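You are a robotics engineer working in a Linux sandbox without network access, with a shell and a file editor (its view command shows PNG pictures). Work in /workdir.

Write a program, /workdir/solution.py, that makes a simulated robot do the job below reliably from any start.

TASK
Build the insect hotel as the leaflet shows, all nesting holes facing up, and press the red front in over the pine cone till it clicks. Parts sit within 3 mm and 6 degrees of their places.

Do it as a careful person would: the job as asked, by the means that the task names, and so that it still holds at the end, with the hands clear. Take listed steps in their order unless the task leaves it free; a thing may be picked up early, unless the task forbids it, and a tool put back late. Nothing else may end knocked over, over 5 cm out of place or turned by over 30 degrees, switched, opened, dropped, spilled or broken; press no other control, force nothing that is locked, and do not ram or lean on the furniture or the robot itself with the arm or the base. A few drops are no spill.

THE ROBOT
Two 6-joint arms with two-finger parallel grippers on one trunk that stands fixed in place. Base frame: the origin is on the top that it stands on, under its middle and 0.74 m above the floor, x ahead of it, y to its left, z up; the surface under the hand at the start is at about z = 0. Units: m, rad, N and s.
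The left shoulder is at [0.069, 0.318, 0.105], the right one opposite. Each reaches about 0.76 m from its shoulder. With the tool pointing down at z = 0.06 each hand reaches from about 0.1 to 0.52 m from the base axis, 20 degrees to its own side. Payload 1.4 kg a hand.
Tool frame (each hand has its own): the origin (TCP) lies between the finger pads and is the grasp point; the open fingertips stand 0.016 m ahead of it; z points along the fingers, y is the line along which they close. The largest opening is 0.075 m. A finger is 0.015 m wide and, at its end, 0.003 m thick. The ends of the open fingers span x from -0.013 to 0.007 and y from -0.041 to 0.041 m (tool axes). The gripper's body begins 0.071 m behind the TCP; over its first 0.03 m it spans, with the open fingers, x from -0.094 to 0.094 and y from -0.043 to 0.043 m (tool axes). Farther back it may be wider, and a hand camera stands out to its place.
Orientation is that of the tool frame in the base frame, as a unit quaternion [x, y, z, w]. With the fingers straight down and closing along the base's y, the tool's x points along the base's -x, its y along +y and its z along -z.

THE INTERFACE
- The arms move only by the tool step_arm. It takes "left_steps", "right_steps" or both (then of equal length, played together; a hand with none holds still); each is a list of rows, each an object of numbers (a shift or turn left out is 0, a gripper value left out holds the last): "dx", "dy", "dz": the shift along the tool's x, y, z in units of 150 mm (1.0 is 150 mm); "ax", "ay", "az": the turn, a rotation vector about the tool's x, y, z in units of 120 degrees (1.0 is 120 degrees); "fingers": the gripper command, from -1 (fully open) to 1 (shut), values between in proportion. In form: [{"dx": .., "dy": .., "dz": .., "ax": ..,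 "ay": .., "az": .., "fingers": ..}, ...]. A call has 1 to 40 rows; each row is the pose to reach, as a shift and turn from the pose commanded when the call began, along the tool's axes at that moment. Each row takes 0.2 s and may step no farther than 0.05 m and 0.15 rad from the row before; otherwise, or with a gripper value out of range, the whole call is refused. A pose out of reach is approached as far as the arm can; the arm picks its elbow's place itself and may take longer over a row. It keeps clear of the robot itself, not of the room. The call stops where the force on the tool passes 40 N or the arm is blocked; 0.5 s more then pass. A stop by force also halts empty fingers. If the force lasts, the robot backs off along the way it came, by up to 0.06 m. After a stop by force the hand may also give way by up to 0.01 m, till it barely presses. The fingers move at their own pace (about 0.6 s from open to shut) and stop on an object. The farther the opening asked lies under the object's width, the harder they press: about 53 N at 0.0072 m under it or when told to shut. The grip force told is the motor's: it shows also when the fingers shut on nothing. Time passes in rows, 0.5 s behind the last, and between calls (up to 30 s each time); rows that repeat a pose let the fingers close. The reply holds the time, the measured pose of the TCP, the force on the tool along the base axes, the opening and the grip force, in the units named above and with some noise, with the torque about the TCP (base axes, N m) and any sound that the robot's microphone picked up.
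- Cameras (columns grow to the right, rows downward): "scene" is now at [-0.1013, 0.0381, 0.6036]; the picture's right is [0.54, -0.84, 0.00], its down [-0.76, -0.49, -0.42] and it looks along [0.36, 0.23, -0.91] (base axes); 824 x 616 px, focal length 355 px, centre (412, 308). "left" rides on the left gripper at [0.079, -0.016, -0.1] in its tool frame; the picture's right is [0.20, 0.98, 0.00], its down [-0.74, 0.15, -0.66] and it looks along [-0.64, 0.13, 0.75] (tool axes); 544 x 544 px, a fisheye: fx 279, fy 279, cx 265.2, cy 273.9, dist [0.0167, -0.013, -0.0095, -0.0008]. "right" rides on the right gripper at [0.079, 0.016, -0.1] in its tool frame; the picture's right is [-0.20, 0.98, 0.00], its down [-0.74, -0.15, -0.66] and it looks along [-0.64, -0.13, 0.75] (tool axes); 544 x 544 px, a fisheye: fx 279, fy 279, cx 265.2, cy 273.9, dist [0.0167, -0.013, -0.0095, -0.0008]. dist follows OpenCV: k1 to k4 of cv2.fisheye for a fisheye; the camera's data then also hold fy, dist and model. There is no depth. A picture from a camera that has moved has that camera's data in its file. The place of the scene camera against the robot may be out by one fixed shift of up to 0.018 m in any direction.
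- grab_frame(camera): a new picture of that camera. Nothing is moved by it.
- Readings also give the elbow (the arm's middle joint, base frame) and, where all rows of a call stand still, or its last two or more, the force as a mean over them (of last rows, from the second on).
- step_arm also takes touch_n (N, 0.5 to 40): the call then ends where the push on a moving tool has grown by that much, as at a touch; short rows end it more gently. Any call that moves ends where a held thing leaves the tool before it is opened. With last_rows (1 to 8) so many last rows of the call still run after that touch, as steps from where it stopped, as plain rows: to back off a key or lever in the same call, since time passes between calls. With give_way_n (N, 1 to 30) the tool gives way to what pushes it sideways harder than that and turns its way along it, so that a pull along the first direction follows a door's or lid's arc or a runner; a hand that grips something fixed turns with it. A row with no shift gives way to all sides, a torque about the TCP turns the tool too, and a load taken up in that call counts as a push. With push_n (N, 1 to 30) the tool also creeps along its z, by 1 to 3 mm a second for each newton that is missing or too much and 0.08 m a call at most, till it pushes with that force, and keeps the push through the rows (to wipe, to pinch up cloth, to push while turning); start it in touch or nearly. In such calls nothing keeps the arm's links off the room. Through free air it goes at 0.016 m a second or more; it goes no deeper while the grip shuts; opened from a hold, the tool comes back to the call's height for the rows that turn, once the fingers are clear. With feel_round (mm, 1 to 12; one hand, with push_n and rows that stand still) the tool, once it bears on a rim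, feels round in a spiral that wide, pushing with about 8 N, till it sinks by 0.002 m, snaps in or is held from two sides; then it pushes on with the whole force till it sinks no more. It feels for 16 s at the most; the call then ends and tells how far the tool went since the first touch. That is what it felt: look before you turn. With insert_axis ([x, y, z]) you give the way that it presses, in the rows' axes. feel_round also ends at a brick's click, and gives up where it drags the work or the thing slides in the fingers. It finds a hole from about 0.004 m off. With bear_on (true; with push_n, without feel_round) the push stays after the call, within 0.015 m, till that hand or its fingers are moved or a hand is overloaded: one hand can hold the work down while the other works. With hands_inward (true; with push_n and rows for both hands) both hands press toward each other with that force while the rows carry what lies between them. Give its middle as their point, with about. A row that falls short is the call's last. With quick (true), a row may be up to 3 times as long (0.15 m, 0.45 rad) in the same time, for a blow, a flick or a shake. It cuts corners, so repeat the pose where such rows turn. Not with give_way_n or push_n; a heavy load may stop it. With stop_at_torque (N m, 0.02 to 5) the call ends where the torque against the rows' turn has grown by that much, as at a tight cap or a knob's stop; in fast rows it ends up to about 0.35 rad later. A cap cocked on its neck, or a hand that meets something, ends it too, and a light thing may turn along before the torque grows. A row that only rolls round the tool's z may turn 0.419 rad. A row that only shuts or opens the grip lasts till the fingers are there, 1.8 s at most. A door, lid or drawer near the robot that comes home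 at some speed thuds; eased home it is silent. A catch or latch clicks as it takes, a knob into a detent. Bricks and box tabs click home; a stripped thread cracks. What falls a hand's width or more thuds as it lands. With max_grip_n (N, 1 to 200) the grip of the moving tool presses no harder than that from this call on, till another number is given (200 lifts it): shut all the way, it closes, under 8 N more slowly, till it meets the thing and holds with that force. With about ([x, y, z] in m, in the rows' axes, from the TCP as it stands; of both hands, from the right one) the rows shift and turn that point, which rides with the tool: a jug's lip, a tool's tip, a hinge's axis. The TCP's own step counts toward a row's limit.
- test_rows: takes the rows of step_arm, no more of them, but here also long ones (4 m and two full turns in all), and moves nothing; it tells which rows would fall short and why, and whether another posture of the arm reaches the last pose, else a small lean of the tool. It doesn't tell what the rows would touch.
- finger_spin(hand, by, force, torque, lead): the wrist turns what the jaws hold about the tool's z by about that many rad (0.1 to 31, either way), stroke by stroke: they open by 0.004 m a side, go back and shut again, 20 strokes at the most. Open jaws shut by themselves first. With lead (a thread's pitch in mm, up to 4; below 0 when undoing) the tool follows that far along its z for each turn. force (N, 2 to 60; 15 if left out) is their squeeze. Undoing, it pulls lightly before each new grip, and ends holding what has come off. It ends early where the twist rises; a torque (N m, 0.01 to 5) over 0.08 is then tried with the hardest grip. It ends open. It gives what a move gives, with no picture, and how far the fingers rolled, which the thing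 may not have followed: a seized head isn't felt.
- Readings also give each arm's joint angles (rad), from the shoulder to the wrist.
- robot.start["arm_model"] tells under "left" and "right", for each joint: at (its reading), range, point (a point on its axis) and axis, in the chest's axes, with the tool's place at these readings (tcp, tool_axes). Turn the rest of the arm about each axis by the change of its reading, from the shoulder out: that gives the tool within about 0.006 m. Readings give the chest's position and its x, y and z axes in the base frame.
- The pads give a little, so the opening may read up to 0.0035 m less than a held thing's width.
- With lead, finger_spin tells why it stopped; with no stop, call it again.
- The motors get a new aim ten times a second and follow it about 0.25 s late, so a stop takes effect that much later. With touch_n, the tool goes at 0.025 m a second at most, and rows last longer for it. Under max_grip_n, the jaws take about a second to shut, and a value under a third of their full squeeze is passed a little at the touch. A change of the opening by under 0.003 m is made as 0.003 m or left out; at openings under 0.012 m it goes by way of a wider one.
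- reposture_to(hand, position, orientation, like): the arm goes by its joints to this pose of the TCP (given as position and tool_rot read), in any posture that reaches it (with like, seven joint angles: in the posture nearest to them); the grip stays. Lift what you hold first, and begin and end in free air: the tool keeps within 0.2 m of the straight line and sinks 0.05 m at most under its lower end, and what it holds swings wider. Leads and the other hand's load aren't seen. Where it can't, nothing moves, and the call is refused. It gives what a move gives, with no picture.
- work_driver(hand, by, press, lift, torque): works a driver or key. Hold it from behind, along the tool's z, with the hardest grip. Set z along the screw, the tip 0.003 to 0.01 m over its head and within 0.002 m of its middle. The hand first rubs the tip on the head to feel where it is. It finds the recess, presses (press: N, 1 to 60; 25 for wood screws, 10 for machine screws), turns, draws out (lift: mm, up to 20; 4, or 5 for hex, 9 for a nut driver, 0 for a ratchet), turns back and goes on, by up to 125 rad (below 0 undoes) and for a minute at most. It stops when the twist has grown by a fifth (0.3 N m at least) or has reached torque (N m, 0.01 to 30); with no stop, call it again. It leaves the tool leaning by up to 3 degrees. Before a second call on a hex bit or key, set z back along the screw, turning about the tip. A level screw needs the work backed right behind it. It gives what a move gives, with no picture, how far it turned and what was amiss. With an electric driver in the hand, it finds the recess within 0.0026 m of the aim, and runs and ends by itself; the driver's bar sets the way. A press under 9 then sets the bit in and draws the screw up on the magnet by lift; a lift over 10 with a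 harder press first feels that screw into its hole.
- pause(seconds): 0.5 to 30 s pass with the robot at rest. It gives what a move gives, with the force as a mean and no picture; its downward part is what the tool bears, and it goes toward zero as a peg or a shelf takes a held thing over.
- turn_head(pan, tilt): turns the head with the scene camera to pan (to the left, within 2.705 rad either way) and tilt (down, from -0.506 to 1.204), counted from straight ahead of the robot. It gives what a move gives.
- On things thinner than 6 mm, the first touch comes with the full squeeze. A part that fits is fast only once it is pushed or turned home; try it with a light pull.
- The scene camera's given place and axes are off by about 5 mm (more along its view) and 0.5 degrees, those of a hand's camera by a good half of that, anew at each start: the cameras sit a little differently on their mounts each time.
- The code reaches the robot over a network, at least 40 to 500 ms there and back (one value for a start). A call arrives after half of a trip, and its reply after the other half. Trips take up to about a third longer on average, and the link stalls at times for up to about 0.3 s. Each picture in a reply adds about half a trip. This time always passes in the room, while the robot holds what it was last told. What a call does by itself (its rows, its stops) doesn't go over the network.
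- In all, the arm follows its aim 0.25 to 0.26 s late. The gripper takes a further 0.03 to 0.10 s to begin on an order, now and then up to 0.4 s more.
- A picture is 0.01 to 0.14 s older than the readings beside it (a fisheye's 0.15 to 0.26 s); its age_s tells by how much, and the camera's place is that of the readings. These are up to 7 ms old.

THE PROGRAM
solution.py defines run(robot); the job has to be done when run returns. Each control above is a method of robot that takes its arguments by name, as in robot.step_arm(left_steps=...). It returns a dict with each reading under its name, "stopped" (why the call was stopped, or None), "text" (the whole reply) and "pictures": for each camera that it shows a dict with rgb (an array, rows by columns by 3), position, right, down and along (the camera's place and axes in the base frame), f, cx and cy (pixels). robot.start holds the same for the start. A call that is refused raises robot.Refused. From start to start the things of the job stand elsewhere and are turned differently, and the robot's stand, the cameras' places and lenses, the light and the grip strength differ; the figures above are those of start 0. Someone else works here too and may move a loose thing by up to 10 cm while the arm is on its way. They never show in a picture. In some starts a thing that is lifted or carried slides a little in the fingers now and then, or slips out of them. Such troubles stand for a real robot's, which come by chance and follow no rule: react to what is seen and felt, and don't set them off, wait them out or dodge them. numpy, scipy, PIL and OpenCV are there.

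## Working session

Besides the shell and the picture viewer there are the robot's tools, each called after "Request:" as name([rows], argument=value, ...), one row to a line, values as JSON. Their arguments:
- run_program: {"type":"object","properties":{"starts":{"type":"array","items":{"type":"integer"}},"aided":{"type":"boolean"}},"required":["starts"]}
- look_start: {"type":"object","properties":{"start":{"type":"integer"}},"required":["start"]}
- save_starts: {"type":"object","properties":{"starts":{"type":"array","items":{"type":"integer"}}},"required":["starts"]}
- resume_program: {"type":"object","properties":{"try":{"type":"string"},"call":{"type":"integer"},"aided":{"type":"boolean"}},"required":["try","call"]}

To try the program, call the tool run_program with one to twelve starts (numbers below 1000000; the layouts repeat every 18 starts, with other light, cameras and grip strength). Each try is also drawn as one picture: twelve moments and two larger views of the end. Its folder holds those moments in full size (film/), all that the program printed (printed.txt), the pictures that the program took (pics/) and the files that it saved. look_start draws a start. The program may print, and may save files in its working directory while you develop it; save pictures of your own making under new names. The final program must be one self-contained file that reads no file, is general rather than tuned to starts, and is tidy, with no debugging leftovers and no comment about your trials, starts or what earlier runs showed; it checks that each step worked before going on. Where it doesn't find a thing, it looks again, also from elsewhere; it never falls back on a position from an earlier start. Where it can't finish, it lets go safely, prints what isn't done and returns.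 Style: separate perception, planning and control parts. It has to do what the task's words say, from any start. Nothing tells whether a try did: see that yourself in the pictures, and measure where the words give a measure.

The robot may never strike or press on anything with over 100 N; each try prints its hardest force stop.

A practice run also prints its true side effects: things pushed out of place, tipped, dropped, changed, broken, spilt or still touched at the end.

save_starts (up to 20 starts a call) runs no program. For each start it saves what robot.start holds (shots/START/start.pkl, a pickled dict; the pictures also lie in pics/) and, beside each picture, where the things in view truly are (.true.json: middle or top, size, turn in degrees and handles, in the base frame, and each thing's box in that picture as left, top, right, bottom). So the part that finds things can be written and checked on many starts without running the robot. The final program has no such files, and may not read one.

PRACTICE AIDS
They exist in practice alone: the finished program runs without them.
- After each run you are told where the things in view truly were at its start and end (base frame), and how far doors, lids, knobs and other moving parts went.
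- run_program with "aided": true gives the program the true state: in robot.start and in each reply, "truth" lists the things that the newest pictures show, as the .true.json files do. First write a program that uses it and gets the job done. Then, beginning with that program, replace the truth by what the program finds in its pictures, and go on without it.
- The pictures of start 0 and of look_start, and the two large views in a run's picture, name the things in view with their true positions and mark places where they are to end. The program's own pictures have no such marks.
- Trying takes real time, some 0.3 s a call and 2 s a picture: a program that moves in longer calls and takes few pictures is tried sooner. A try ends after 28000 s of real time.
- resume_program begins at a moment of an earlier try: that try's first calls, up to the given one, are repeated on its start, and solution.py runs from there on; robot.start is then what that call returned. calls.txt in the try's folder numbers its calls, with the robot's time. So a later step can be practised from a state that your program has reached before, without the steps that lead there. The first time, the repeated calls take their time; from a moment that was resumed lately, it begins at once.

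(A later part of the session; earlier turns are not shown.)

```bash
cd /workdir && cat src/b_kit.py; cat dev/hooks.py dev/build.sh dev/lib.py dev/ed.py
```

```text
# =============================================================================
# The shapes of the gripper and of the kit, in millimetres
# =============================================================================

SIDES = (1, -1)
FULL_OPENING = 75 * MM
PINCH = shift(-1 * MM, 0, 8 * MM)
FINGERTIPS = MM * np.array([(7.5, 0, 16), (-8, 0, 16)])


def finger_solids(opening, sections):
    """Both fingers from their cross-sections: (z, front x, back x, inner y, outer y)."""
    half = opening / 2 / MM
    return [Solid(MM * np.array([(x, side * (half + y), z) for z, front, back, inner, outer in pair
                                 for x in (front, back) for y in (inner, outer)]))
            for side in SIDES for pair in zip(sections, sections[1:])]


FINGER_LOOKS = [(12.5, 7.5, -8, 0, 1.9), (-13.8, 7.5, -27.9, 0.1, 6.4), (-48.5, 7.5, -54, 1.7, 20.6)]
FINGER_BULK = [(16, 7.5, -8, 0, 2.5), (-12, 7.5, -36, 0, 6.5), (-56, 7.5, -92, 0, 24)]
FINGER_RAIL = Shape([box((-100, 10), (-70, 70), (-90, -54))], spacing=1)
PALM = box((-97, 7), (-43, 43), (-100, -56))
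CAMERA_BOX = Solid(MM * np.array([(x, y, z) for x, z in ((77, -100), (93, -84), (108, -98), (92, -115))
                                  for y in (-38, 38)]))
CAMERA_BRACKET = box((-15, 92), (-20, 20), (-125, -105))
ARM_LINKS = [(joint, Shape([box(*sizes)], spacing=1)) for joint, sizes in (
    (1, ((-60, 35), (-48, 48), (-105, 35))), (2, ((-32, 32), (-45, 45), (-264, 35))),
    (3, ((-285, -150), (-56, 56), (-100, 35))), (3, ((-275, 35), (-42, 42), (-45, 35))),
    (4, ((-45, 105), (-38, 38), (-38, 74))))]
CAMERA_MAST = Shape([CAMERA_BOX, CAMERA_BRACKET], spacing=1)


@functools.lru_cache(maxsize=None)
def gripper_shape(opening):
    """What of the gripper stands in the way of its own camera."""
    return Shape(finger_solids(opening, FINGER_BULK) + [box((-100, 10), (-70, 70), (-200, -54))], spacing=1)


MAT_TOP, FLOOR, RIM, APEX, GABLE_BASE = 12, 20, 72, 158.1, 67
ROOF_WALL, DOVETAIL = 14.2, 74.2


def along_roof(side, from_apex, inward):
    """A point of the hotel's left (1) or right (-1) roof wall."""
    return APEX - (from_apex + inward) / 2 ** 0.5, side * (from_apex - inward) / 2 ** 0.5


def hotel_shape():
    """The frame. Its origin lies on the table under the middle of its box, x points to the gable."""
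    walls, length, inner_apex = (FLOOR, RIM), (APEX - GABLE_BASE) * 2 ** 0.5, APEX - ROOF_WALL * 2 ** 0.5
    solids = [prism([(-67, -91), (-67, 91), (67, 91), (67, -91), (APEX, 0)], MAT_TOP, FLOOR),
              prism([(126, inner_apex - 126), (126, 126 - inner_apex), (inner_apex, 0)], 13, 66),
              prism([(APEX, 0), (APEX + 6.4, 6.4), (APEX + 6.4, -6.4), (APEX + 12.8, 0)], MAT_TOP, 91.5)]
    for side in SIDES:
        solids += [box((59 * side, 67 * side), (-91, 91), walls), box((-59, 59), (83 * side, 91 * side), walls),
                   prism([(67, 40 * side), (67, (inner_apex - 67) * side), (inner_apex - 40, 40 * side)], 13, 66)]
        for half in SIDES:
            solids += [box((55 * side, 66 * side), (5 * half, 90 * half), walls),
                       box((5 * half, 66 * half), (79 * side, 90 * side), walls)]
        for outline in ([(7, 7), (ROOF_WALL, ROOF_WALL), (length - ROOF_WALL, ROOF_WALL), (length - 7, 7)],
                        [(0, 0), (7, 7), (DOVETAIL - 13.5, 7), (DOVETAIL - 10, 0)],
                        [(length, 0), (length - 7, 7), (DOVETAIL + 13.5, 7), (DOVETAIL + 10, 0)]):
            solids.append(prism([along_roof(side, *point) for point in outline], *walls))
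    return Shape(solids)


def tray_shape():
    """The mat with the hotel's jig, the tube rack and the stands for the boards, in the jig's axes."""
    solids = [box((-84, 195), (-400, 400), (0, MAT_TOP)), box((-78.5, -68.5), (-79, 79), (MAT_TOP, 24))]
    solids += [box(xs, (149, 371), (MAT_TOP, 19)) for xs in ((-71, -63), (-37, -3), (23, 31))]
    solids += [box((-70, 30), ys, (MAT_TOP, 19)) for ys in ((149, 157), (183, 217), (243, 277), (303, 337), (363, 371))]
    for side in SIDES:
        solids.append(box((-64, 15), (92.5 * side, 102.5 * side), (MAT_TOP, 24)))
        solids += [box(xs, (y + 5.3 * side, y + 15.3 * side), (MAT_TOP, 23))
                   for xs in ((53, 72), (138, 157)) for y in (-165, -225, -290, -355)]
    return Shape(solids, spacing=5 * MM)


@functools.lru_cache(maxsize=8)
def backdrop(x, y):
    """The space behind the mat, where leaflet and boxes stand, in the jig's axes. A bay in it reaches to (x, y)."""
    strips = [(244, (-800, 800))]
    if x > 244:
        strips = [(244, (-800, y - 80)), (x, (y - 80, y + 80)), (244, (y + 80, 800))]
    return [box((front + 0.42 * height, 600), ys, (0, height + 20))
            for front, ys in strips for height in range(0, 330, 20)]


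HOTEL, TRAY = hotel_shape(), tray_shape()
HOTEL_IN_JIG = Shape(HOTEL.solids + TRAY.solids, spacing=4 * MM)
HOTEL_BULK = Shape([prism(HOTEL.solids[0].corners[::2, :2] / MM, 0, RIM)], spacing=1)
HOTEL_COLOUR, KEY_COLOUR, SCALES_COLOUR, ANY_PART = (29, 47, 0.22), (12, 50, 0.2), (-5, 30, 0.18), (-16, 190, 0.2)
WORK_AREA = np.array([(-0.2, 0.2), (-0.545, 0.5)])

UPRIGHT, ON_ITS_SIDE, ON_ITS_FACE, UPSIDE_DOWN = np.eye(4), turn(1, np.pi / 2), turn(0, np.pi / 2), turn(0, np.pi)


class Kind:
    """A sort of part. In its own axes z is up as it sits in the hotel.

    `colour` is a range of hue (degrees) and the least saturation, `turns` the number of its
    symmetries about z, `rests` the ways it can lie, the likely ones first. Each of its `grips` is a closing axis,
    the width across it, the point to pinch, a cost and the number of turns of the hand; the tool may
    come from any side. It is carried with a light `squeeze`, so that it isn't flung if it slips.
    `clarity` is the share of its outline that a picture should confirm.
    """

    def __init__(self, name, shape, colour, turns, rests, grips, weight=0.3, squeeze=10, clarity=0.65, scaly=False,
                 first_pitch=0, marks=None, marked_face=(0, 0, 1), lookalikes=(UPRIGHT, UPSIDE_DOWN)):
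        self.name, self.shape, self.colour, self.rests, self.squeeze = name, shape, colour, rests, squeeze
        self.weight, self.clarity, self.round = weight, clarity, turns > 2
        self.symmetries = turn(2, np.arange(turns) * 2 * np.pi / turns)
        self.bottom, self.top = shape.corners[:, 2].min(), shape.corners[:, 2].max()
        points = np.random.default_rng(0).uniform(shape.corners.min(axis=0), shape.corners.max(axis=0), (4000, 3))
        points = points[shape.distance(points) < -2.2 * MM]
        self.inside = points[spread_out(points, 0, 30)]
        self.scaly, self.marks = scaly, marks and [MM * np.array(points) for points in marks]
        self.marked_face, self.lookalikes = marked_face, np.array(lookalikes)
        pitches = np.arange(first_pitch, 360, 10) * DEG
        closing = {0: turn(2, np.pi / 2), 1: np.eye(4), 2: turn(0, np.pi / 2)}
        grasps = [(make_pose(MM * np.array(point)) @ closing[axis] @ turn(2, yaw) @ turn(1, np.pi - pitch)
                   @ inverse(PINCH), width * MM, cost)
                  for axis, width, point, cost, yaws in grips
                  for yaw in np.arange(yaws) * 2 * np.pi / yaws for pitch in pitches]
        points = np.vstack([shape.points, points[:800]])
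        grasps = [grasp for grasp in grasps if self._fits_the_hand(points, *grasp[:2])]
        self.grasps, self.widths, self.grasp_costs = (np.array(column) for column in zip(*grasps))
        behind_the_pads = apply(self.grasps, [(20 * MM * side, 0, -5 * MM) for side in SIDES])
        self.at_thin_edge = (self.widths < 9 * MM) & (shape.distance(behind_the_pads) > 0).all(axis=1)

    def period(self, rest):
        """The turn about the vertical after which the part, resting so, has the same outline."""
        if abs(rest[2, 2]) > 0.5:
            return 2 * np.pi / len(self.symmetries)
        return np.pi if len(self.shape.solids) == 1 else 2 * np.pi

    def mismatch(self, poses, reference):
        """Roughly how far the part's outline in these poses lies from that in the reference pose."""
        distance, angle = gap(poses, reference)
        return distance + self.shape.radius * angle

    def _fits_the_hand(self, points, grasp, width):
        points = apply(inverse(grasp), points)
        off_axis = (grasp @ PINCH)[0, 3]
        if self.round and off_axis > MM and grasp[0, 2] > -0.6:
            return False
        return (min(solid.distance(points).min() for solid in (PALM, CAMERA_BOX)) > 8 * MM
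                and gripper_shape(round(width + 2 * MM, 3)).distance(points).min() > 0)


def block_shape(xs, ys, holes):
    return Shape([box((-xs / 2, xs / 2), (-ys / 2, ys / 2), (-34, 34))], holes)


def divider_kind(name, length, notch):
    """A divider with its notch in the upper (1) or the lower (-1) half."""
    solids = [box((-length / 2, length / 2), (-4.7, 4.7), (-26 * notch, 0))]
    solids += [box((5 * side, length / 2 * side), (-4.7, 4.7), (0, 26 * notch)) for side in SIDES]
    grips = [(1, 9.4, (x, 0, 10), abs(x) / 60, 1) for x in ((-20, 20, -42, 42) if notch > 0 else (0, -55, 55))]
    grips += [(2, 52, (x * side, 7, 0), x / 20, 2) for x in (20, length / 2 - 14) for side in SIDES]
    return Kind(name, Shape(solids), (24, 48, 0.17), 2, [UPRIGHT, ON_ITS_FACE, ON_ITS_SIDE], grips, squeeze=14)


def front_shape():
    slots = [(-20, -40, 40), (-9, 13, 34.8), (-9, -34.8, -13), (16.8, -10.8, 10.8)]
    return Shape([prism([(-29, -70), (-29, 70), (41, 0)], -2, 2), prism([(-21, -51), (-21, 51), (30, 0)], -4.7, 0),
                  turned_body([(8, 2), (8, 18)], sides=16)]
                 + [box((x - 1.8, x + 1.8), ys, (0, 2.05)) for x, *ys in slots])


def board_shape():
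    return Shape([box((-72.5, 72.5), (-4.3, 4.3), (-39.5, 39.5)),
                  prism([(-9.75, -4.3), (9.75, -4.3), (-13.25, -11.3), (13.25, -11.3)], -31.5, 20)])


BLOCK_HOLES = [(x * side, -5.5 * side, 34, radius) for side in SIDES
               for x, radius in ((-17, 2.6), (-4, 3.6), (8, 2.1), (18, 1.7))]
BRICK_HOLES = [(11.6 * (i - 1.5), 11.6 * (j - 2.5), 34, 2.75) for i in range(4) for j in range(6)]

TUBE = Kind("bamboo tube", Shape([turned_body([(11.8, -34), (11.8, 34)])], [(0, 0, 34, 6.8)]),
            (39, 64, 0.27), 24, [UPRIGHT, ON_ITS_SIDE],
            [(1, 24, (0, 0, 28), 0, 1)] + [(1, 24, (x, 0, 23 * end), x * x / 60, 2) for x in (4, 7) for end in SIDES]
            + [(2, 68, (2, 0, 0), 2, 2)], squeeze=8,
            marks=[[(radius * np.cos(a), radius * np.sin(a), 34) for a in np.arange(12) * 30 * DEG]
                   for radius in (2, 9)])
BLOCK = Kind("drilled block", block_shape(49, 24, BLOCK_HOLES), (21, 36, 0.27), 2, [UPRIGHT, ON_ITS_SIDE, ON_ITS_FACE],
             [(0, 49, (0, 0, 28), 0, 1), (1, 24, (0, 0, 28), 0, 1)] + [(0, 49, (0, 4, z), 0.3, 2) for z in (22, -22)]
             + [(1, 24, (12 * side, 0, z), 0.4, 1) for side in SIDES for z in (22, -18)] + [(2, 68, (0, 4, 0), 1, 2)],
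             marks=[[hole[:3] for hole in BLOCK_HOLES if hole[3] > 2.5], [(x, 0, 34) for x in (-21, -11, 11, 21)]])
BRICK = Kind("nesting brick", block_shape(49, 73, BRICK_HOLES), (10, 23, 0.3), 2, [UPRIGHT, ON_ITS_SIDE, ON_ITS_FACE],
             [(0, 49, (0, 0, 27), 0, 1), (0, 49, (0, 0, 14), 0.3, 1), (2, 68, (0, 0, 0), 1, 2)]
             + [(0, 49, (0, 16 * side, 16), 0.4, 1) for side in SIDES],
             marks=[[hole[:3] for hole in BRICK_HOLES],
                    [(11.6 * i, 11.6 * j, 34) for i in range(-1, 2) for j in range(-2, 3)]],
             lookalikes=turn(0, np.arange(4) * np.pi / 2), weight=3.2, squeeze=30)
BUNDLE = Kind("reed bundle", Shape([turned_body([(23.5, -34), (23.5, 34)])]), (35, 58, 0.25), 24,
              [UPRIGHT, ON_ITS_SIDE], [(1, 47.5, (0, 0, 27), 0, 1), (1, 47.5, (0, 0, -15), 0.3, 1)], clarity=0.43)
CONE = Kind("pine cone",
            Shape([turned_body([(10, -20.5), (19.3, -14), (21, -4), (18.3, 6), (13.3, 15), (7.7, 20.5)], sides=16)]),
            (10, 38, 0.18), 24, [UPRIGHT, turn(1, 73 * DEG), turn(1, 113 * DEG)], [(1, 41, (-2.5, 0, 2), 0, 1)],
            scaly=True, first_pitch=8)
CONE_RADIUS, CONE_FLANK, ROOM_FOR_FINGERS = 19.5 * MM, 20 * MM, 93.8 * MM
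SHORT_DIVIDER, LONG_DIVIDER = divider_kind("short divider", 117, 1), divider_kind("long divider", 165, -1)
FRONT = Kind("red front", front_shape(), (-16, 9, 0.4), 1, [UPRIGHT], [(1, 16, (0, 0, 15), 0, 12)])
BOARD = Kind("roof board", board_shape(), (80, 185, 0.2), 1,
             [UPRIGHT, ON_ITS_FACE, inverse(ON_ITS_FACE), ON_ITS_SIDE, inverse(ON_ITS_SIDE), UPSIDE_DOWN],
             [(1, 8.6, (x, 0, z), abs(x) / 80, 2) for x, z in ((0, 34), (-35, 28), (35, 28))]
             + [(1, 8.6, (x * side, 0, z), 4, 2) for x, z in ((65, 0), (35, -32)) for side in SIDES]
             + [(0, 26.5, (0, -16, -3), 1, 2), (2, 51.5, (0, -14, -5.75), 1, 2)], squeeze=14, clarity=0.45,
             marks=[[(x, -4.3, 27) for x in (-6, -2, 2, 6)],
                    [(5 * side, -11.3, z) for side in SIDES for z in (-8, 2, 12)]],
             marked_face=(0, -1, 0), lookalikes=(UPRIGHT, turn(2, np.pi), turn(1, np.pi), UPSIDE_DOWN))
KINDS = [FRONT, BOARD, BRICK, LONG_DIVIDER, SHORT_DIVIDER, BUNDLE, TUBE, BLOCK, CONE]


class Seat:
    """A part's place in the hotel and the way into it.

    The fits are tighter than the arm is exact, so each way in leads a corner of the part (`lead`,
    in the part's axes) into the opening and then slides it along walls or neighbours, against which
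    the soft arm gives way. A step of `way` is that corner's shift in x and y, its height over the
    rim, and the part's lean toward x and y and its turn, in degrees. The part ends `depth` under
    the rim; where the fingers find no room it may be let go up to `drop` higher. It may be off by
    `slack` as long as it lacks the neighbours that will push it into place. `hand` is the tool's
    orientation where only one lets the fingers in.
    """

    def __init__(self, kind, x, y, way, lead=None, yaw=0, depth=RIM - FLOOR, drop=0, slack=4.5, hand=None):
        self.kind, self.depth, self.drop, self.slack, self.hand = kind, depth * MM, drop * MM, slack * MM, hand
        self.lead = make_pose(MM * np.array(lead)) if lead else shift(z=kind.bottom)
        self.pose = level_pose(x * MM, y * MM, (RIM - depth) * MM - self.lead[2, 3], yaw * DEG)
        self.way = np.array([self.step(*step) for step in way])
        self.above = shift(z=20 * MM) @ self.way[0]
        self.home = self.step(way[-1][0] / 2, way[-1][1] / 2, -depth)

    def step(self, x, y, height, lean_x=0, lean_y=0, yaw=0):
        change = [x * MM, y * MM, height * MM + self.depth, -lean_y * DEG, lean_x * DEG, yaw * DEG]
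        return self.pose @ nudged(self.lead, change) @ inverse(self.lead)


def divider_seat(kind, length, yaw):
    """One end, turned so that an edge leads, slides along the wall into its groove. Then the other seeks its own."""
    way = [(9, -4, 4, -7, 0, 10), (9, -4, -5, -7, 0, 10), (-2, -4, -5, -7, 0, 10), (-2, 7, -5, -7, 0, 10),
           (-7, 2, -5, -7, 0, 6), (-7, -3, -5, -6), (-6, 0, -5, 1), (-6, 0, -5, 1, 0, 3.5), (-6, 0, -5, 1, 0, -3.5),
           (-5, 0, -7, 1), (-3, 3 if yaw else -3, -16)]
    return Seat(kind, 0, 0, way, (-length / 2, 0, -26), yaw)


def corner_tube_seat(far, left):
    way = [(-3 * far, -19 * left, 5), (-3 * far, -19 * left, -12), (2 * far, -14 * left, -12),
           (3 * far, 4 * left, -14)]
    return Seat(TUBE, -29.85 + 12.55 * far, 41.85 + 24.75 * left, way, drop=20)


def block_seat(place):
    """Each block but the first comes in along the one before it, with its lower edge against it."""
    aside, lean = (-5, 3) if place else (5, 0)
    way = [(4, 5, 4, -11, lean), (4, aside, 4, -11, lean), (4, aside, -5, -11, lean), (-7, aside, -5, -11, lean),
           (-5, aside, -15, 0, lean), (-2, -4, -15)]
    return Seat(BLOCK, -29.85, -66.6 + 24.5 * place, way, (-24.5, 0, -34), drop=20)


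def board_seat(side):
    """The board finds the roof wall and the ridge post, then its key slides over into the groove."""
    eave = -side
    way = [(4 * eave, 6, 3.5), (-5 * eave, -5, 3.5), (-4 * eave, -5, -4.5, 8 * eave), (10 * eave, -6, -4.5, 8 * eave),
           (9 * eave, -7, -5, 6 * eave, 0, 1.5), (9 * eave, -7, -6, 6 * eave, 0, -1.5),
           (6 * eave, -5, -9), (0, -3, -16)]
    return Seat(BOARD, *along_roof(side, DOVETAIL, -4.5), way, (13 * eave, -11, -31.5), -90 + 45 * side)


SEATS = [
    divider_seat(SHORT_DIVIDER, 117, 0),
    divider_seat(LONG_DIVIDER, 165, 90),
    *[corner_tube_seat(far, left) for left in SIDES for far in SIDES],
    Seat(TUBE, -42.4, 41.85, [(12.5, 0, 5), (12.5, 0, -12), (-4, 0, -14)], drop=20),
    Seat(TUBE, -17.3, 41.85, [(13, 0, 5), (-5, 0, 5), (-4, 0, -12), (3, 0, -14)], drop=20),
    *[block_seat(place) for place in range(3)],
    Seat(BRICK, 29.85, 41.85,
         [(4, -4, 4, -12, 9), (4, -4, -6, -12, 9), (-8, 4, -6, -12, 9), (-5, 8, -6, -12, 9), (-7, 7, -8, -3, 2),
          (-4, 4, -16)], (-24.5, 36.5, -34), drop=20),
    Seat(BUNDLE, 29.85, -29.4, [(6, -5, 4, -15), (6, -5, -8, -15), (-4, -5, -8, -15), (-5, -5, -16), (0, 5, -16)],
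         (-23.5, 0, -34), drop=20),
    Seat(TUBE, 17.3, -66.6, [(3, -6, 5), (3, 3, 5), (3, 3, -12), (-4, -4, -14)], drop=20),
    Seat(TUBE, 42.4, -66.6, [(6, -6, 5), (5, 6, 5), (-5, 4, 5), (-5, 3, -12), (-4, -4, -13), (3, -4, -14)], drop=20),
    Seat(CONE, 96, 0, [(0, 0, 5), (0, 0, -28)], slack=3, hand=turn(1, 152 * DEG)),
    Seat(FRONT, 96.3, 0, [(-5, 0, 4, 10), (-5, 0, -4, 10), (6, 4, -4, 10), (7, -4, -4, 10), (7, 0, -4, 8),
                          (7, 0, -4, 2, 0, 1.5), (7, 0, -4, -1, 0, -1.5), (4, 0, -5)], (41, 0, -2), depth=3.3),
    board_seat(1),
    board_seat(-1),
]

import pickle,time,os,traceback,sys
_T0=time.time(); _S=dict(calls=0,views=[],truth={},last=None,n=0)
def _fmt(a):
    if isinstance(a,np.ndarray) and a.shape==(4,4):
        z=a[:3,2]; return '<%.1f %.1f %.1f yaw%.1f lean%.1f,%.1f%s>'%(*(a[:3,3]*1e3),np.degrees(yaw_of(a)),*np.degrees(np.arcsin(np.clip(z[:2],-1,1))),'' if z[2]>.3 else ' LYING' if z[2]>-.3 else ' DOWN')
    if isinstance(a,np.ndarray): return '['+' '.join(('%.1f' if abs(a).max(initial=0)>3.2 else '%.2f')%x for x in a.ravel())+']'
    return '%.3g'%a if isinstance(a,(float,np.floating)) else str(a)
def log(*a):
    with open('log.txt','a') as f: print('%4d %4.0f'%(_S['calls'],time.time()-_T0),*map(_fmt,a),file=f)
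def trace_call(arm,n):
    r=arm.reply; x=[f'{k}: {v}' for k,v in r.items() if v and not k.startswith(('left_','right_','left joints','right joints','chest','head','time','text','truth','pictures','stops so far','stopped in'))]
    if x: log('  !',arm.hand,n,*x)
def keep_view(view,cam):
    view.n=_S['n']; _S['n']+=1; view.cam=cam; view.truth=_S['last'].get('truth'); view.call=_S['calls']; _S['views'].append(view); flush_views(18 if view.n<19 else 1)
def flush_views(keep=0):
    os.makedirs('views',exist_ok=True)
    while len(_S['views'])>keep:
        v=_S['views'].pop(0); d=dict(v.__dict__); d['blockers']=[([s.corners for s in b[0].solids],b[1],b[2]) for b in v.blockers]; d['rgb']=cv2.imencode('.png',v.rgb)[1]; pickle.dump(d,open('views/%03d.pkl'%v.n,'wb'))
class _Rec:
    def __init__(s,r): s.r=r; s.start=r.start; s.Refused=r.Refused
    def __getattr__(s,n):
        def f(**k):
            _S['calls']+=1; r=getattr(s.r,n)(**k); _S['last']=r; return r
        return f
_run=run
def run(robot):
    try: _run(_Rec(robot))
    except BaseException: log(traceback.format_exc()); raise
    finally:
        import resource; flush_views(); log('end cpu',time.process_time(),'MB',resource.getrusage(0).ru_maxrss//1024)
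_START=int(os.getcwd().split('start')[-1]) if 'start' in os.getcwd() else 0
_OFF={0:(.35,.25),1:(.4,.2),7:(.4,.2),13:(.4,.2),4:(.4,.1),8:(.4,.1),11:(.4,.1),12:(.4,.1),16:(.4,-.05),10:(.4,-.1),6:(.4,-.2)}.get(_START%18,(.4,0))
PICK={}
def chosen_seats(shop):
    _S['shop']=shop; e=shop.scene.empty_seats; shop.scene.empty_seats=lambda:[s for s in e() if SEATS.index(s) in PICK.get(_START,range(99))]
def true_state(thing):
    T=_S['last'].get('truth') or []; sc=_S['shop'].scene; k=thing.kind
    H=shift(_OFF[0]-.105,_OFF[1]+.02); mid=(k.shape.corners.min(0)+k.shape.corners.max(0))/2
    p=apply(H@inverse(sc.jig)@thing.pose,mid); c=[t for t in T if t['name']==k.name or k is FRONT and t['name']=='gable front']
    if not c: return ''
    b=min(c,key=lambda t:np.linalg.norm(t['centre']-p)); h=[t for t in T if t['name']=='insect hotel case']
    return 'TRUE-believed %s tilt %s %s'%(_fmt((b['centre']-p)*1e3),b['tilt'],h and (_fmt((h[0]['centre']-H[:3,3])*1e3),h[0].get('turn',h[0].get('yaw'))))
def STEPWISE(seat): return False
#!/bin/bash
# build.sh [final]
cd /workdir
if [ "$1" = final ]; then cat src/*.py | grep -v '# dev$' > solution.py; else cat src/*.py dev/hooks.py $1 > solution.py; fi
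python -c "compile(open('solution.py').read(),'solution.py','exec')"
import glob,pickle,sys,time,json,os
os.environ.setdefault('OMP_NUM_THREADS','1'); os.environ.setdefault('OPENBLAS_NUM_THREADS','1')
for _f in sorted(glob.glob('/workdir/src/*.py')): exec(compile(open(_f).read(),_f,'exec'))
np.set_printoptions(precision=2,suppress=True,linewidth=200)
OFF={0:(.35,.25),1:(.4,.2),7:(.4,.2),13:(.4,.2),4:(.4,.1),8:(.4,.1),11:(.4,.1),12:(.4,.1),16:(.4,-.05),10:(.4,-.1),6:(.4,-.2)}
def true_hotel(s): o=OFF.get(s%18,(.4,0)); return shift(o[0]-.105,o[1]+.02)
BYNAME={k.name:k for k in KINDS}
def draw(v,items,sc=1,gam=1):
    im=cv2.resize((255*(v.rgb/255.)**gam).astype(np.uint8),None,fx=sc,fy=sc,interpolation=cv2.INTER_CUBIC)
    for n,it in enumerate(items):
        for u in v.outline(*it)[2]: cv2.circle(im,tuple((((u+.5)*sc-.5)*16).round().astype(int)),8,[(0,255,255),(255,0,255),(0,255,0),(0,0,255)][n%4],-1,cv2.LINE_AA,4)
    return np.ascontiguousarray(im[...,::-1])
def sheet(ims,cols,out='/workdir/view/a.png'):
    h,w=max(i.shape[0] for i in ims),max(i.shape[1] for i in ims); ims=[np.pad(i,((0,h-i.shape[0]),(0,w-i.shape[1]),(0,0))) for i in ims]
    while len(ims)%cols: ims.append(ims[0]*0)
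    cv2.imwrite(out,np.vstack([np.hstack(ims[i:i+cols]) for i in range(0,len(ims),cols)]))
_SH={}
def load_view(f):
    d=pickle.load(open(f,'rb')); v=View.__new__(View); v.__dict__=d; v.rgb=cv2.imdecode(d['rgb'],-1); bl=[]
    for cs,p,g in d['blockers']:
        k=np.vstack(cs).tobytes()
        if k not in _SH: _SH[k]=Shape([Solid(c) for c in cs],spacing=1)
        bl.append((_SH[k],p,g))
    v.blockers=bl; return v
def rundir(s,n=None): return sorted(glob.glob('/workdir/runs/%s_start%d'%('%03d'%n if n else '*',s)))[-1]
def survey_dir(s): return rundir(s,9 if s in(0,5) else 10 if s in(2,3,4,6,7,8,9) else 11)
def run_hotel(d):
    w=[l for l in open(d+'/log.txt') if ' hotel <' in l][0].split('<')[1].split(); return level_pose(float(w[0])*MM,float(w[1])*MM,0,float(w[3][3:])*DEG)
def load_run(d): return run_hotel(d),[load_view(f) for f in sorted(glob.glob(d+'/views/*.pkl'))]
exec(open('/workdir/dev/hooks.py').read().split('def log')[0])
VERB=[os.environ.get('V')]
def log(*a):
    if VERB[0]: print(*map(_fmt,a))
def all_truth(s,V,H):
    out=[]
    for v in V[::-1]:
        for t in v.truth or []:
            if t['name'] in [*BYNAME,'gable front'] and not any(o['name']==t['name'] and np.linalg.norm(np.subtract(o['centre'],t['centre']))<.01 for o in out): out.append(dict(t))
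    for t in out: t['p']=apply(H@inverse(true_hotel(s)),t['centre']); t['kind']=BYNAME.get(t['name'],FRONT)
    return out
def repose(H,V):
    for v in V[17:]:
        f=Fit(TRAY,H,[v],carried(spread(2*MM,.006),v.pose,H),12,[(HOTEL,H)]); log('    marks tray',f.support,f.count)
        if f.support>.4: v.pose=H@inverse(f.pose)@v.pose
class FakeRobot:
    def __init__(s,n): s.start=pickle.load(open('/workdir/shots/%d/start.pkl'%n,'rb'))
    def grab_frame(s,camera): return s.start
def fake_shop(s):
    shop=Workshop(FakeRobot(s)); shop.scene=sc=Scene(true_hotel(s)); M=true_hotel(s)@inverse(run_hotel(survey_dir(s)))
    for n,p in pickle.load(open('/workdir/dev/scene%d.pkl'%s,'rb')):
        p=M@p; k=BYNAME[n]
        if k is BOARD and p[0,0]<0: p=p@turn(2,np.pi)
        if abs(p[2,2])<.5 and sc.off_the_mat(apply(p,[0,0,.03]))<sc.off_the_mat(p[:3,3]): p=p@UPSIDE_DOWN
        sc.things.append(Thing(k,p))
    while sc.missing(TUBE): sc.things.append(Thing(TUBE,make_pose({0:(.3,.649,.046),7:(.245,.57,.046)}[s])))
    return shop
import glob
def path(k): return k if '/' in k else glob.glob('/workdir/src/%s_*.py'%k.rstrip('_'))[0]
def sub(k, old, new):
    p=path(k); s=open(p).read()
    if s.count(old)!=1: return print('FAILED',s.count(old),p,old[:80])
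    open(p,'w').write(s.replace(old,new))
def between(k, a, b, new):
    p=path(k); s=open(p).read()
    if s.count(a)!=1 or (b and b not in s[s.index(a)+1:]): return print('FAILED',s.count(a),p,a[:80])
    i=s.index(a); j=s.index(b,i+1) if b else len(s); open(p,'w').write(s[:i]+new+s[j:])
```

```bash
cd /workdir && for f in t4 t11 t12 x7 x13 x10; do echo "## $f"; cat dev/$f.py; done; cat src/d1_room.py
```

```text
## t4
__name__='x'
exec(open('/workdir/dev/refind.py').read())
def chain(shop,th,seat,tag=''):
    sc=shop.scene; sc.things.append(th); PL=Planner(sc,shop.arms,shop.obstacles,th.kind); t=time.time(); o=_fmt(th.pose)
    for k in range(6):
        leg=PL.toward(seat,[th])
        if leg is None: o+=' NONE'; break
        o+=' %s%s p%d'%(leg.arm.hand[0],((leg.grasp@PINCH)[:3,3]*1e3).round().astype(int),np.degrees(np.arccos(-(th.pose@leg.grasp)[2,2])))
        if leg.station is None: o+=' SEAT'; break
        th.pose=leg.station@leg.symmetry; o+='>%s'%th.pose[2,:3].round().astype(int)
    print(tag,o,'%.0fs'%((time.time()-t)/(k+1)),flush=True); sc.things.remove(th)
def shop_for(s,n):
    shop=fake_shop(s%18); sc=shop.scene
    for seat in SEATS[:n+1]:
        th=sc.loose(seat.kind)[0]
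        if seat is SEATS[n]: sc.things.remove(th)
        else: th.pose=sc.hotel@seat.pose; th.seat=seat
    return shop
if sys.argv[1]=='a':
  for s,n,p in ((57,0,'<398.6 -95.7 16.6 yaw-161.6 lean-18.4,71.6 LYING>'),(57,1,'<461.6 -304.6 35.7 yaw-174.4 lean1.4,50.6>'),(55,0,'<390.8 65.3 31.0 yaw23.2 lean23.2,-66.8 LYING>'),
    (60,18,'<395.7 -502.0 30.2 yaw-179.8 lean-0.2,89.7 LYING>'),(62,18,'<457.5 -206.9 33.6 yaw-177.4 lean-1.8,80.8 DOWN>'),(54,18,'<247.8 -40.2 51.7 yaw59.2 lean0.0,-0.0 DOWN>'),
    (56,15,'<547.4 195.8 19.2 yaw-5.5 lean-66.4,5.1 DOWN>')):
    shop=shop_for(s,n); M=shop.scene.jig@inverse(run_hotel(rundir(s,24))); chain(shop,Thing(SEATS[n].kind,M@P(p)),SEATS[n],s)
elif sys.argv[1]=='b':
  rng=np.random.default_rng(1)
  for s in (0,1,4,2,16,10,6):
    for n in (17,18):
      shop=shop_for(s,n); sc=shop.scene; ys=[y for y in (-290,-355) if not any(abs(apply(inverse(sc.jig),t.position)[1]-y*MM)<.02 for t in sc.loose())]
      y=ys[rng.integers(len(ys))]; side=rng.choice([-1,1]) if n==18 else (1 if y==-290 else -1)
      chain(shop,Thing(BOARD,sc.jig@level_pose(.105,(y+side*25)*MM,.030,rng.normal()*.2)@turn(0,-side*np.pi/2)),SEATS[n],'%d %d key %s'%(s,n,'up' if side>0 else 'down'))
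## t11
import sys
sys.argv=['x','none']
exec(open('/workdir/dev/t4.py').read())
def keydown(sc,x,y,yaw):
    pose=level_pose(x,y,0,yaw)@ON_ITS_FACE
    pose[2,3]=max(sc.ground(apply(pose,BOARD.shape.points)).max()+.0043,sc.ground(apply(pose,BOARD.shape.solids[1].corners)).max()+.0113); return pose
if __name__=='x' and os.environ.get('M'):
  for s in (5,1,6):
    shop=shop_for(s,18); sc=shop.scene; PL=Planner(sc,shop.arms,shop.obstacles,BOARD); print('layout',s,sc.jig[:2,3])
    ob={a:shop.obstacles(a) for a in shop.arms}; PL.obstacles=lambda a,w:ob[a]
    ys=np.arange(.5,-.56,-.05); print('     ',' '.join('%3d'%round(y*100) for y in ys))
    for x in np.arange(.5,.09,-.04):
        row=[]
        for y in ys:
            if HOTEL_BULK.distance(apply(inverse(sc.hotel),[x,y,.03]))<.06: row.append('  H'); continue
            T=PL._table(np.array([keydown(sc,x,y,a*DEG) for a in range(0,360,30)]),18*MM,True)
            row.append('%3d'%np.isfinite(T).any(axis=(0,2,3)).sum())
        print('%5.2f'%x,' '.join(row),flush=True)
## t12
import sys
ARGS=sys.argv[1:]
exec(open('/workdir/dev/t11.py').read())
def story(shop,th,seat,tag):
    sc=shop.scene; sc.things.append(th); PL=Planner(sc,shop.arms,shop.obstacles,th.kind); o=_fmt(th.pose); t=time.time()
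    for k in range(4):
        leg=PL.toward(seat,[th])
        if leg: o+=' -> %s %s'%(leg.arm.hand,'scoop' if leg.is_scoop else 'grasp'); break
        t1=time.time(); leg=PL.shove(th)
        if leg is None: o+=' NONE'; break
        tool=th.pose@leg.grasp
        o+=' shove %s by %s p%d (%.0fs)'%(leg.arm.hand,((leg.station-th.pose)[:2,3]*1e3).round(),np.degrees(np.arccos(-tool[2,2])),time.time()-t1)
        th.pose=keydown(sc,*leg.station[:2,3],yaw_of(leg.station))
    print(tag,o,'%.0fs'%(time.time()-t),flush=True); sc.things.remove(th)
rng=np.random.default_rng(int(ARGS[0]))
shop=shop_for(5,18)
if ARGS[0]=='0': story(shop,Thing(BOARD,keydown(shop.scene,.232,-.202,-59*DEG)),SEATS[18],5)
for s in map(int,ARGS[1:]):
    shop=shop_for(s,18); sc=shop.scene; n=0
    while n<5:
        x,y,a=rng.uniform(.12,.48),rng.uniform(-.5,.5),rng.uniform(0,2*np.pi)
        p=keydown(sc,x,y,a)
        if p[2,3]>.026 or sc.occupied(apply(p,BOARD.shape.points),-0.001*0).sum()>3: continue
        PL=Planner(sc,shop.arms,shop.obstacles,BOARD); th=Thing(BOARD,p)
        if np.isfinite(PL._table(p[None],18*MM,th)).any(): continue
        n+=1; story(shop,th,SEATS[18],s)
## x7

PICK={s:[17,18] for s in range(1000)}
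_N=int(os.environ.get('NPUT',9))
def _tilt(tag,shop,arm,thing):
    shop.robot.grab_frame(camera=arm.hand); log('TILT',tag,true_state(thing),'open',arm.opening*1e3,'F',np.array(arm.reply[arm.hand+'_wrist_force'],float))
def _let_go(self,arm):
    th=arm.held; g=inverse(th.pose)@arm.tool
    if th.seat: return _lg(self,arm)
    log('PUT',th.pose,'pinch',(g@PINCH)[:3,3]*1e3,'pitch',np.degrees(np.arccos(-arm.tool[2,2])))
    _tilt('held',self.shop,arm,th)
    hover, arm.held = hovering(arm.tool, arm.held.corners), None
    arm.open(arm.opening + 2 * MM + Planner.RELEASE)
    _tilt('open',self.shop,arm,th)
    arm.glide([self.reachable(arm, hover, rises) for rises in ((0, -0.005, -0.01), (0.02, 0.01, 0, -0.005, -0.01))], 5 * MM)
    _tilt('gone',self.shop,arm,th)
_lg=Builder.let_go; Builder.let_go=_let_go
_build=Builder.build
def _b(self):
    rng=np.random.default_rng(_START); n=0
    for i in range(_N+12):
        if n>_N: break
        leg=self.plan(SEATS[18]); th=leg.thing; PL=self.planner(BOARD)
        if th.pose[2,2]>.9 and leg.width:
            st=PL._stations(); st=st[st[:,2,2]>.9]
            if n==_N: st=st[st[:,0,3]<.27]
            costs=PL._table(np.array([th.pose,*st]),PL.CLEARANCES[0]); costs[:,0]=np.inf
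            costs=costs+rng.uniform(0,1.0,(2,len(st)+1,1,1))+rng.uniform(0,1.0,costs.shape[-1])
            leg=PL._best_leg([th],costs,st)[0] or leg; n+=1
        if leg.station is None: break
        try:
            if not leg.width: self.shove(leg); continue
            self.pick(leg); arm=leg.arm
            if n<=_N: self.put_down(arm,leg.station@leg.symmetry); continue
            pose=leg.station@leg.symmetry; self.carry(arm,shift(z=25*MM)@pose)
            foot=pose@shift(z=-.0395); arm.glide([shift(z=3*MM)@foot@turn(0,22*DEG)@shift(z=.0395)@inverse(arm.grip)]); arm.held=None; arm.open(.075); log('TOPPLED',pose)
            arm.glide([self.reachable(arm,arm.tool,np.linspace(.06,0,7))],5*MM); th.pose=pose; _tilt('forced',self.shop,arm,th); self.lookout.forget(th)
            for o in self.scene.loose(BOARD): o.troubles=0
        except Mishap as m:
            log('MISHAP',m); self.recover(leg.arm)
    _build(self)
Builder.build=_b
## x13

PICK={s:[15] for s in range(1000)}
def _note(tag,shop,arm):
    p,t=np.full(3,np.nan),None
    for cam in (arm.hand,'scene'):
        T=[t for t in shop.robot.grab_frame(camera=cam).get('truth') or [] if t['name']=='pine cone']
        if T: p,t=np.array(T[0]['centre'])-[_OFF[0]-.105,_OFF[1]+.02,0],T[0]['tilt']; break
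    sc=shop.scene; log('NOTE',tag,arm.hand,'true',(apply(inverse(sc.hotel)@sc.jig,p)-[.096,0,.041])*1e3,'tilt',t,'w',arm.opening*1e3)
_lg=Builder.let_go
def _let(self,arm,*a):
    seat=arm.held.seat
    if seat: _note('in',self.shop,arm)
    _lg(self,arm,*a)
    if seat: _note('free',self.shop,arm)
Builder.let_go=_let
Lookout.misplaced_parts=lambda self:[]
if 'mock' in os.getcwd(): cone_axis=lambda *a:(0,0,1)
_bi=Builder.__init__
def _init(self,*a):
    _bi(self,*a); self.regrips=-7
Builder.__init__=_init
_ga=Builder.grip_anew
def _anew(self,leg):
    self.regrips=max(self.regrips,-1); _ga(self,leg)
Builder.grip_anew=_anew
_ins=Builder.insert
def _insert(self,leg,seat):
    arm=leg.arm
    if not getattr(self,'dropped',0) and _START%2==0:
        self.dropped=1; rng=np.random.default_rng(_START); y=rng.uniform(90,250)*(1 if arm.hand=='left' else -.4)
        for x in (203,200,197):
            p=apply(self.scene.jig,np.array([x,y,62])*MM); d=p[:2]-arm.kinematics.base[:2]
            tool=min([make_pose(p)@turn(2,a)@inverse(arm.grip) for a in np.arange(72)*5*DEG],key=lambda t:-t[:2,2]@d)
            tool=nudged(tool,[0,0,0,*(np.cross([0,0,-1],unit(np.append(d,0)))*.15)])
            if arm.kinematics.margin(arm.model.angles(tool))>.02: break
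        self.go_to(arm,tool,(0,-.005)); arm.open(.07); log('NOTE dropped',x,y); arm.reply['stopped']=None
        self.check_hold(arm) if False else None
        th,arm.held=arm.held,None; th.pose=arm.tool@arm.grip; self.lookout.forget(th); self.regrips=0
        raise Mishap('dropped on purpose')
    _ins(self,leg,seat)
Builder.insert=_insert
## x10

PICK={s:[15] for s in range(1000)}
def _note(tag,shop,arm):
    p,t=np.full(3,np.nan),None
    for cam in (arm.hand,'scene'):
        T=[t for t in shop.robot.grab_frame(camera=cam).get('truth') or [] if t['name']=='pine cone']
        if T: p,t=np.array(T[0]['centre'])-[_OFF[0]-.105,_OFF[1]+.02,0],T[0]['tilt']; break
    sc=shop.scene; log('NOTE',tag,arm.hand,'true',(apply(inverse(sc.hotel)@sc.jig,p)-[.096,0,.041])*1e3,'tilt',t,'w',arm.opening*1e3)
_lg=Builder.let_go
def _let(self,arm,*a):
    seat=arm.held.seat
    if seat: _note('in',self.shop,arm)
    _lg(self,arm,*a)
    if seat: _note('free',self.shop,arm)
Builder.let_go=_let
Lookout.misplaced_parts=lambda self:[]
if 'mock' in os.getcwd(): cone_axis=lambda *a:(0,0,1)


# =============================================================================
# Planning
# =============================================================================

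class Mishap(Exception):
    """A step can't be done or didn't work."""


class Jam(Mishap):
    """A part doesn't go into its seat."""


class Obstacles:
    """Height maps of all that stands on the table, each grown sideways by one of RADII (millimetres)."""

    RADII = (1, 4, 9, 14, 45)
    CORNER, SIZE = np.array([-450, -1000]), np.array([1400, 2000])

    def __init__(self, bodies):
        outlines = []
        for corners in bodies:
            cells = (corners[:, :2] / MM - self.CORNER).round().astype(np.int32)
            outlines.append((int(np.ceil(corners[:, 2].max() / MM - 0.2)), cv2.convexHull(cells)))
        self.maps = [np.zeros(self.SIZE[::-1], np.int16) for _ in self.RADII]
        for height, outline in sorted(outlines, key=lambda item: item[0]):
            for heights, radius in zip(self.maps, self.RADII):
                cv2.fillConvexPoly(heights, outline, height)
                cv2.polylines(heights, [outline], True, height, 2 * radius)

    def height(self, points, level):
        cells = np.clip((points[..., :2] / MM - self.CORNER + 0.5).astype(np.int32), 0, self.SIZE - 1)
        return self.maps[level][cells[..., 1], cells[..., 0]] * MM

    def headroom(self, points, level):
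        """How far each row of points can sink before it comes within that level's radius of something."""
        return (points[..., 2] - self.height(points, level)).min(axis=-1) - self.RADII[level] * MM


def surface_points(solids, spacing):
    """The solids' corners and further points all over them."""
    shares = np.array([(i, j, 16 - i - j) for i in range(17) for j in range(17 - i)]) / 16
    points = np.vstack([solid.corners for solid in solids]
                       + [shares @ solid.corners[face] for solid in solids for face in solid.hull.simplices])
    return points[np.unique((points / spacing).round(), axis=0, return_index=True)[1]]


FINGER_PROBES = [surface_points(finger_solids(20 * MM, FINGER_BULK[:2]), 5 * MM),
                 surface_points(finger_solids(20 * MM, FINGER_BULK[1:]), 13 * MM)]
BODY_PROBES = surface_points([PALM, CAMERA_BOX, CAMERA_BRACKET], 25 * MM)
HAND_PROBES = surface_points([PALM, CAMERA_BOX, CAMERA_BRACKET, *FINGER_RAIL.solids], 25 * MM)
OWN_PROBES = MM * np.array([(7, y, z) for z in (16, -20, -56, -80, -100) for y in (-43, 0, 43)]
                           + [(x, y, z) for x in (-30, -65) for z in (-25, -56, -100) for y in (-43, 43)]
                           + [(-92, y, -56) for y in (-25, 25)])


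def distance_from_box(points, low, high):
    return np.linalg.norm(points - np.clip(points, MM * np.array(low), MM * np.array(high)), axis=-1)


def leeway(arm, postures):
    """As the joints' margin, but also small where the hand or its camera comes near the upper link or an arm's foot."""
    frames = arm.kinematics.frames(np.nan_to_num(postures))
    points = apply(frames[..., -1, :, :], np.vstack([OWN_PROBES, arm.model.mount[:3, 3] + [10 * MM, 0, 0]]))
    at_shoulder, at_elbow = (apply(inverse(frames[..., joint, :, :]), points) for joint in (1, 2))
    from_link = distance_from_box(at_elbow, (0, -12, -264), (0, 12, 0)) - 44 * MM
    from_link[..., -1] -= 10 * MM
    from_shoulder = distance_from_box(at_shoulder, (-40, -30, -100), (17, 30, 17)) - 28 * MM
    points[..., 1] = np.abs(points[..., 1])
    points[..., :2] -= np.abs(arm.kinematics.base[:2])
    from_foot = np.minimum(distance_from_box(points, (-36, -100, 0), (36, 100, 60)) - 10 * MM,
                           distance_from_box(points, (0, 0, 0), (0, 0, 140)) - 58 * MM)
    return np.minimum(arm.kinematics.margin(postures),
                      np.min([from_link, from_shoulder, from_foot], axis=(0, -1)) / 0.15)


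def headroom(frames, openings, obstacles, generous=False):
    """For a stack of postures, how far the arm could sink before it comes too near to an obstacle."""
    tools, joints = frames[:, -1], frames[..., :3, 3]
    links = [joints[:, a] + share * (joints[:, b] - joints[:, a]) for a, b in ((1, 2), (2, 3), (3, 4))
             for share in (0.5, 0.75, 1)][2:]
    links += [joints[:, 4] + 55 * MM * side * frames[:, 4, :3, 0] for side in SIDES]
    rooms = [obstacles.headroom(np.stack(links, axis=1), 4),
             obstacles.headroom(apply(tools, HAND_PROBES if generous else BODY_PROBES), 2 + generous)]
    outward = tools[:, None, :3, 1] * np.reshape(openings / 2 - 10 * MM, (-1, 1, 1))
    for level, probes in enumerate(FINGER_PROBES):
        rooms.append(obstacles.headroom(apply(tools, probes) + np.sign(probes[:, 1:2]) * outward, level + generous))
    return np.min(rooms, axis=0)


class Router:
    """Finds a way through free air for one arm, with what it holds, as a list of postures."""

    TIGHT, ROOMY, HIGH = 1, 2, 3

    def __init__(self, arm, obstacles):
        self.arm, self.obstacles = arm, obstacles
        self.load = arm.held and apply(arm.grip, surface_points(arm.held.kind.shape.solids, 10 * MM))

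    def route(self, start, goal):
        """The shortest way that clears whatever part may stand on the table, or else a roomy one, or any."""
        firsts, lasts = ([end] + [via for via in self._raised(end) if self._grade(end, via, [end]) > 0][:5]
                         for end in (start, goal))
        detours = np.random.default_rng(0).uniform(np.minimum(start, goal) - [0.3, 0.6, 0.4, 0.2, 0.2, 0.3],
                                                   np.maximum(start, goal) + [0.3, 0.0, 0.1, 0.2, 0.2, 0.3], (200, 6))
        detours = detours[leeway(self.arm, detours) > 0.1]
        detours = detours[self._headroom(self.arm.model.frames(detours), True) > 30 * MM][:20]

        @functools.lru_cache(maxsize=None)
        def grade(first, second):
            return self._grade(np.array(first), np.array(second), [start, goal])

        for wanted, middles in ((self.HIGH, [[]]), (self.ROOMY, [[]]), (self.ROOMY, detours[:, None]),
                                (self.TIGHT, [[], *detours[:, None]])):
            ways = [list(dict.fromkeys(map(tuple, [start, first, *middle, last, goal])))
                    for first, middle, last in itertools.product(firsts, middles, lasts)]
            for way in sorted(ways, key=self._effort):
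                if all(grade(*stretch) >= wanted for stretch in zip(way, way[1:])):
                    return np.array(way[1:] or way)
        raise Mishap("no free way for the arm")

    def _effort(self, way):
        """How long a way is. With a load its height counts too, for the load might fall."""
        height = self.arm.kinematics.tool(np.array(way))[:, 2, 3].max() if self.arm.held else 0
        return np.abs(np.diff(way, axis=0)).max(axis=1).sum() + 0.05 * len(way) + 10 * height

    def _raised(self, posture):
        """Postures that have the tool higher up than this one."""
        tool, across = self.arm.model.tool(posture), np.array([np.sin(posture[0]), -np.cos(posture[0]), 0])
        vias = []
        for height in (0.045, 0.08, 0.115, 0.17):
            changes = [[0, 0, height, *(lean * across)] for lean in np.arange(0, 0.8, 0.1)]
            options = self.arm.model.angles(nudged(tool, changes))
            vias += list(options[leeway(self.arm, options) > 0.04][:1])
        vias += [posture - change
                 for change in ([0, 0.3, 0, 0, 0, 0], [0, 0.2, 0.3, -0.3, 0, 0], [0, 0.3, 0.4, 0, 0, 0])]
        return [via for via in vias if leeway(self.arm, via) > 0.02]

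    def _headroom(self, frames, generous):
        room = headroom(frames, self.arm.opening, self.obstacles, generous)
        if self.load is not None:
            room = np.minimum(room, self.obstacles.headroom(apply(frames[:, -1], self.load), 3 if generous else 1))
        return room

    def _grade(self, first, second, ends):
        """How free a stretch is, or zero. Near the ends of the way it may be as tight as they are."""
        frames = self.arm.model.frames(np.linspace(first, second, 3 + int(np.abs(second - first).max() / 0.03)))
        ends = self.arm.model.frames(np.array(ends))
        if self._headroom(frames, False).min() < min(2 * MM, self._headroom(ends, False).min() - 0.5 * MM):
            return 0
        distance, angle = np.transpose([gap(frames[:, -1], end[-1]) for end in ends], (1, 0, 2))
        frames = frames[(distance + 0.05 * angle).min(axis=0) > 85 * MM]
        if self._headroom(frames, True).min(initial=1) < 8 * MM:
            return self.TIGHT
        lowest = apply(frames[:, -1], FINGERTIPS if self.load is None else self.load)[..., 2].min(initial=1)
        return self.HIGH if lowest > 88 * MM else self.ROOMY


AHEAD, BESIDE_THE_FINGERS = [(-0.2, 0, 1)], [(-0.45, 0.6, 0.68), (-0.45, -0.6, 0.68)]
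BEFORE_THE_FINGERS = [(0.05, y, 1) for y in (-0.5, -0.25, 0, 0.25, 0.5)]


def viewpoints(arm, point, distances, obstacles, sights=AHEAD):
    """Free postures from which the hand's camera sees the point along one of the sights, and the camera's places."""
    random = np.random.default_rng(0)
    cameras = np.tile(np.eye(4), (12000 * len(sights), 1, 1))
    cameras[:, :3, :3] = Rotation.random(len(cameras), random_state=0).as_matrix()
    in_camera = np.repeat(unit(np.array(sights)) @ arm.model.mount[:3, :3], 12000, axis=0)
    sight = np.sum(cameras[:, :3, :3] * in_camera[:, None], axis=2)
    cameras[:, :3, 3] = point - sight * random.uniform(*distances, (len(cameras), 1))
    postures = arm.model.angles(cameras[sight[:, 2] < -0.35] @ inverse(arm.model.mount), 1)
    postures = postures[(leeway(arm, postures) > 0.12) & (np.abs(postures[:, 4]) < 1.0)]
    frames = arm.model.frames(postures)
    free = headroom(frames, arm.opening, obstacles, True) > 25 * MM
    free &= apply(frames[:, -1], np.vstack([BODY_PROBES, PINCH[:3, 3]]))[..., 2].min(axis=1, initial=1) > 125 * MM
    return postures[free], (frames[free, -1] @ arm.model.mount)[:, :3, 3]
```

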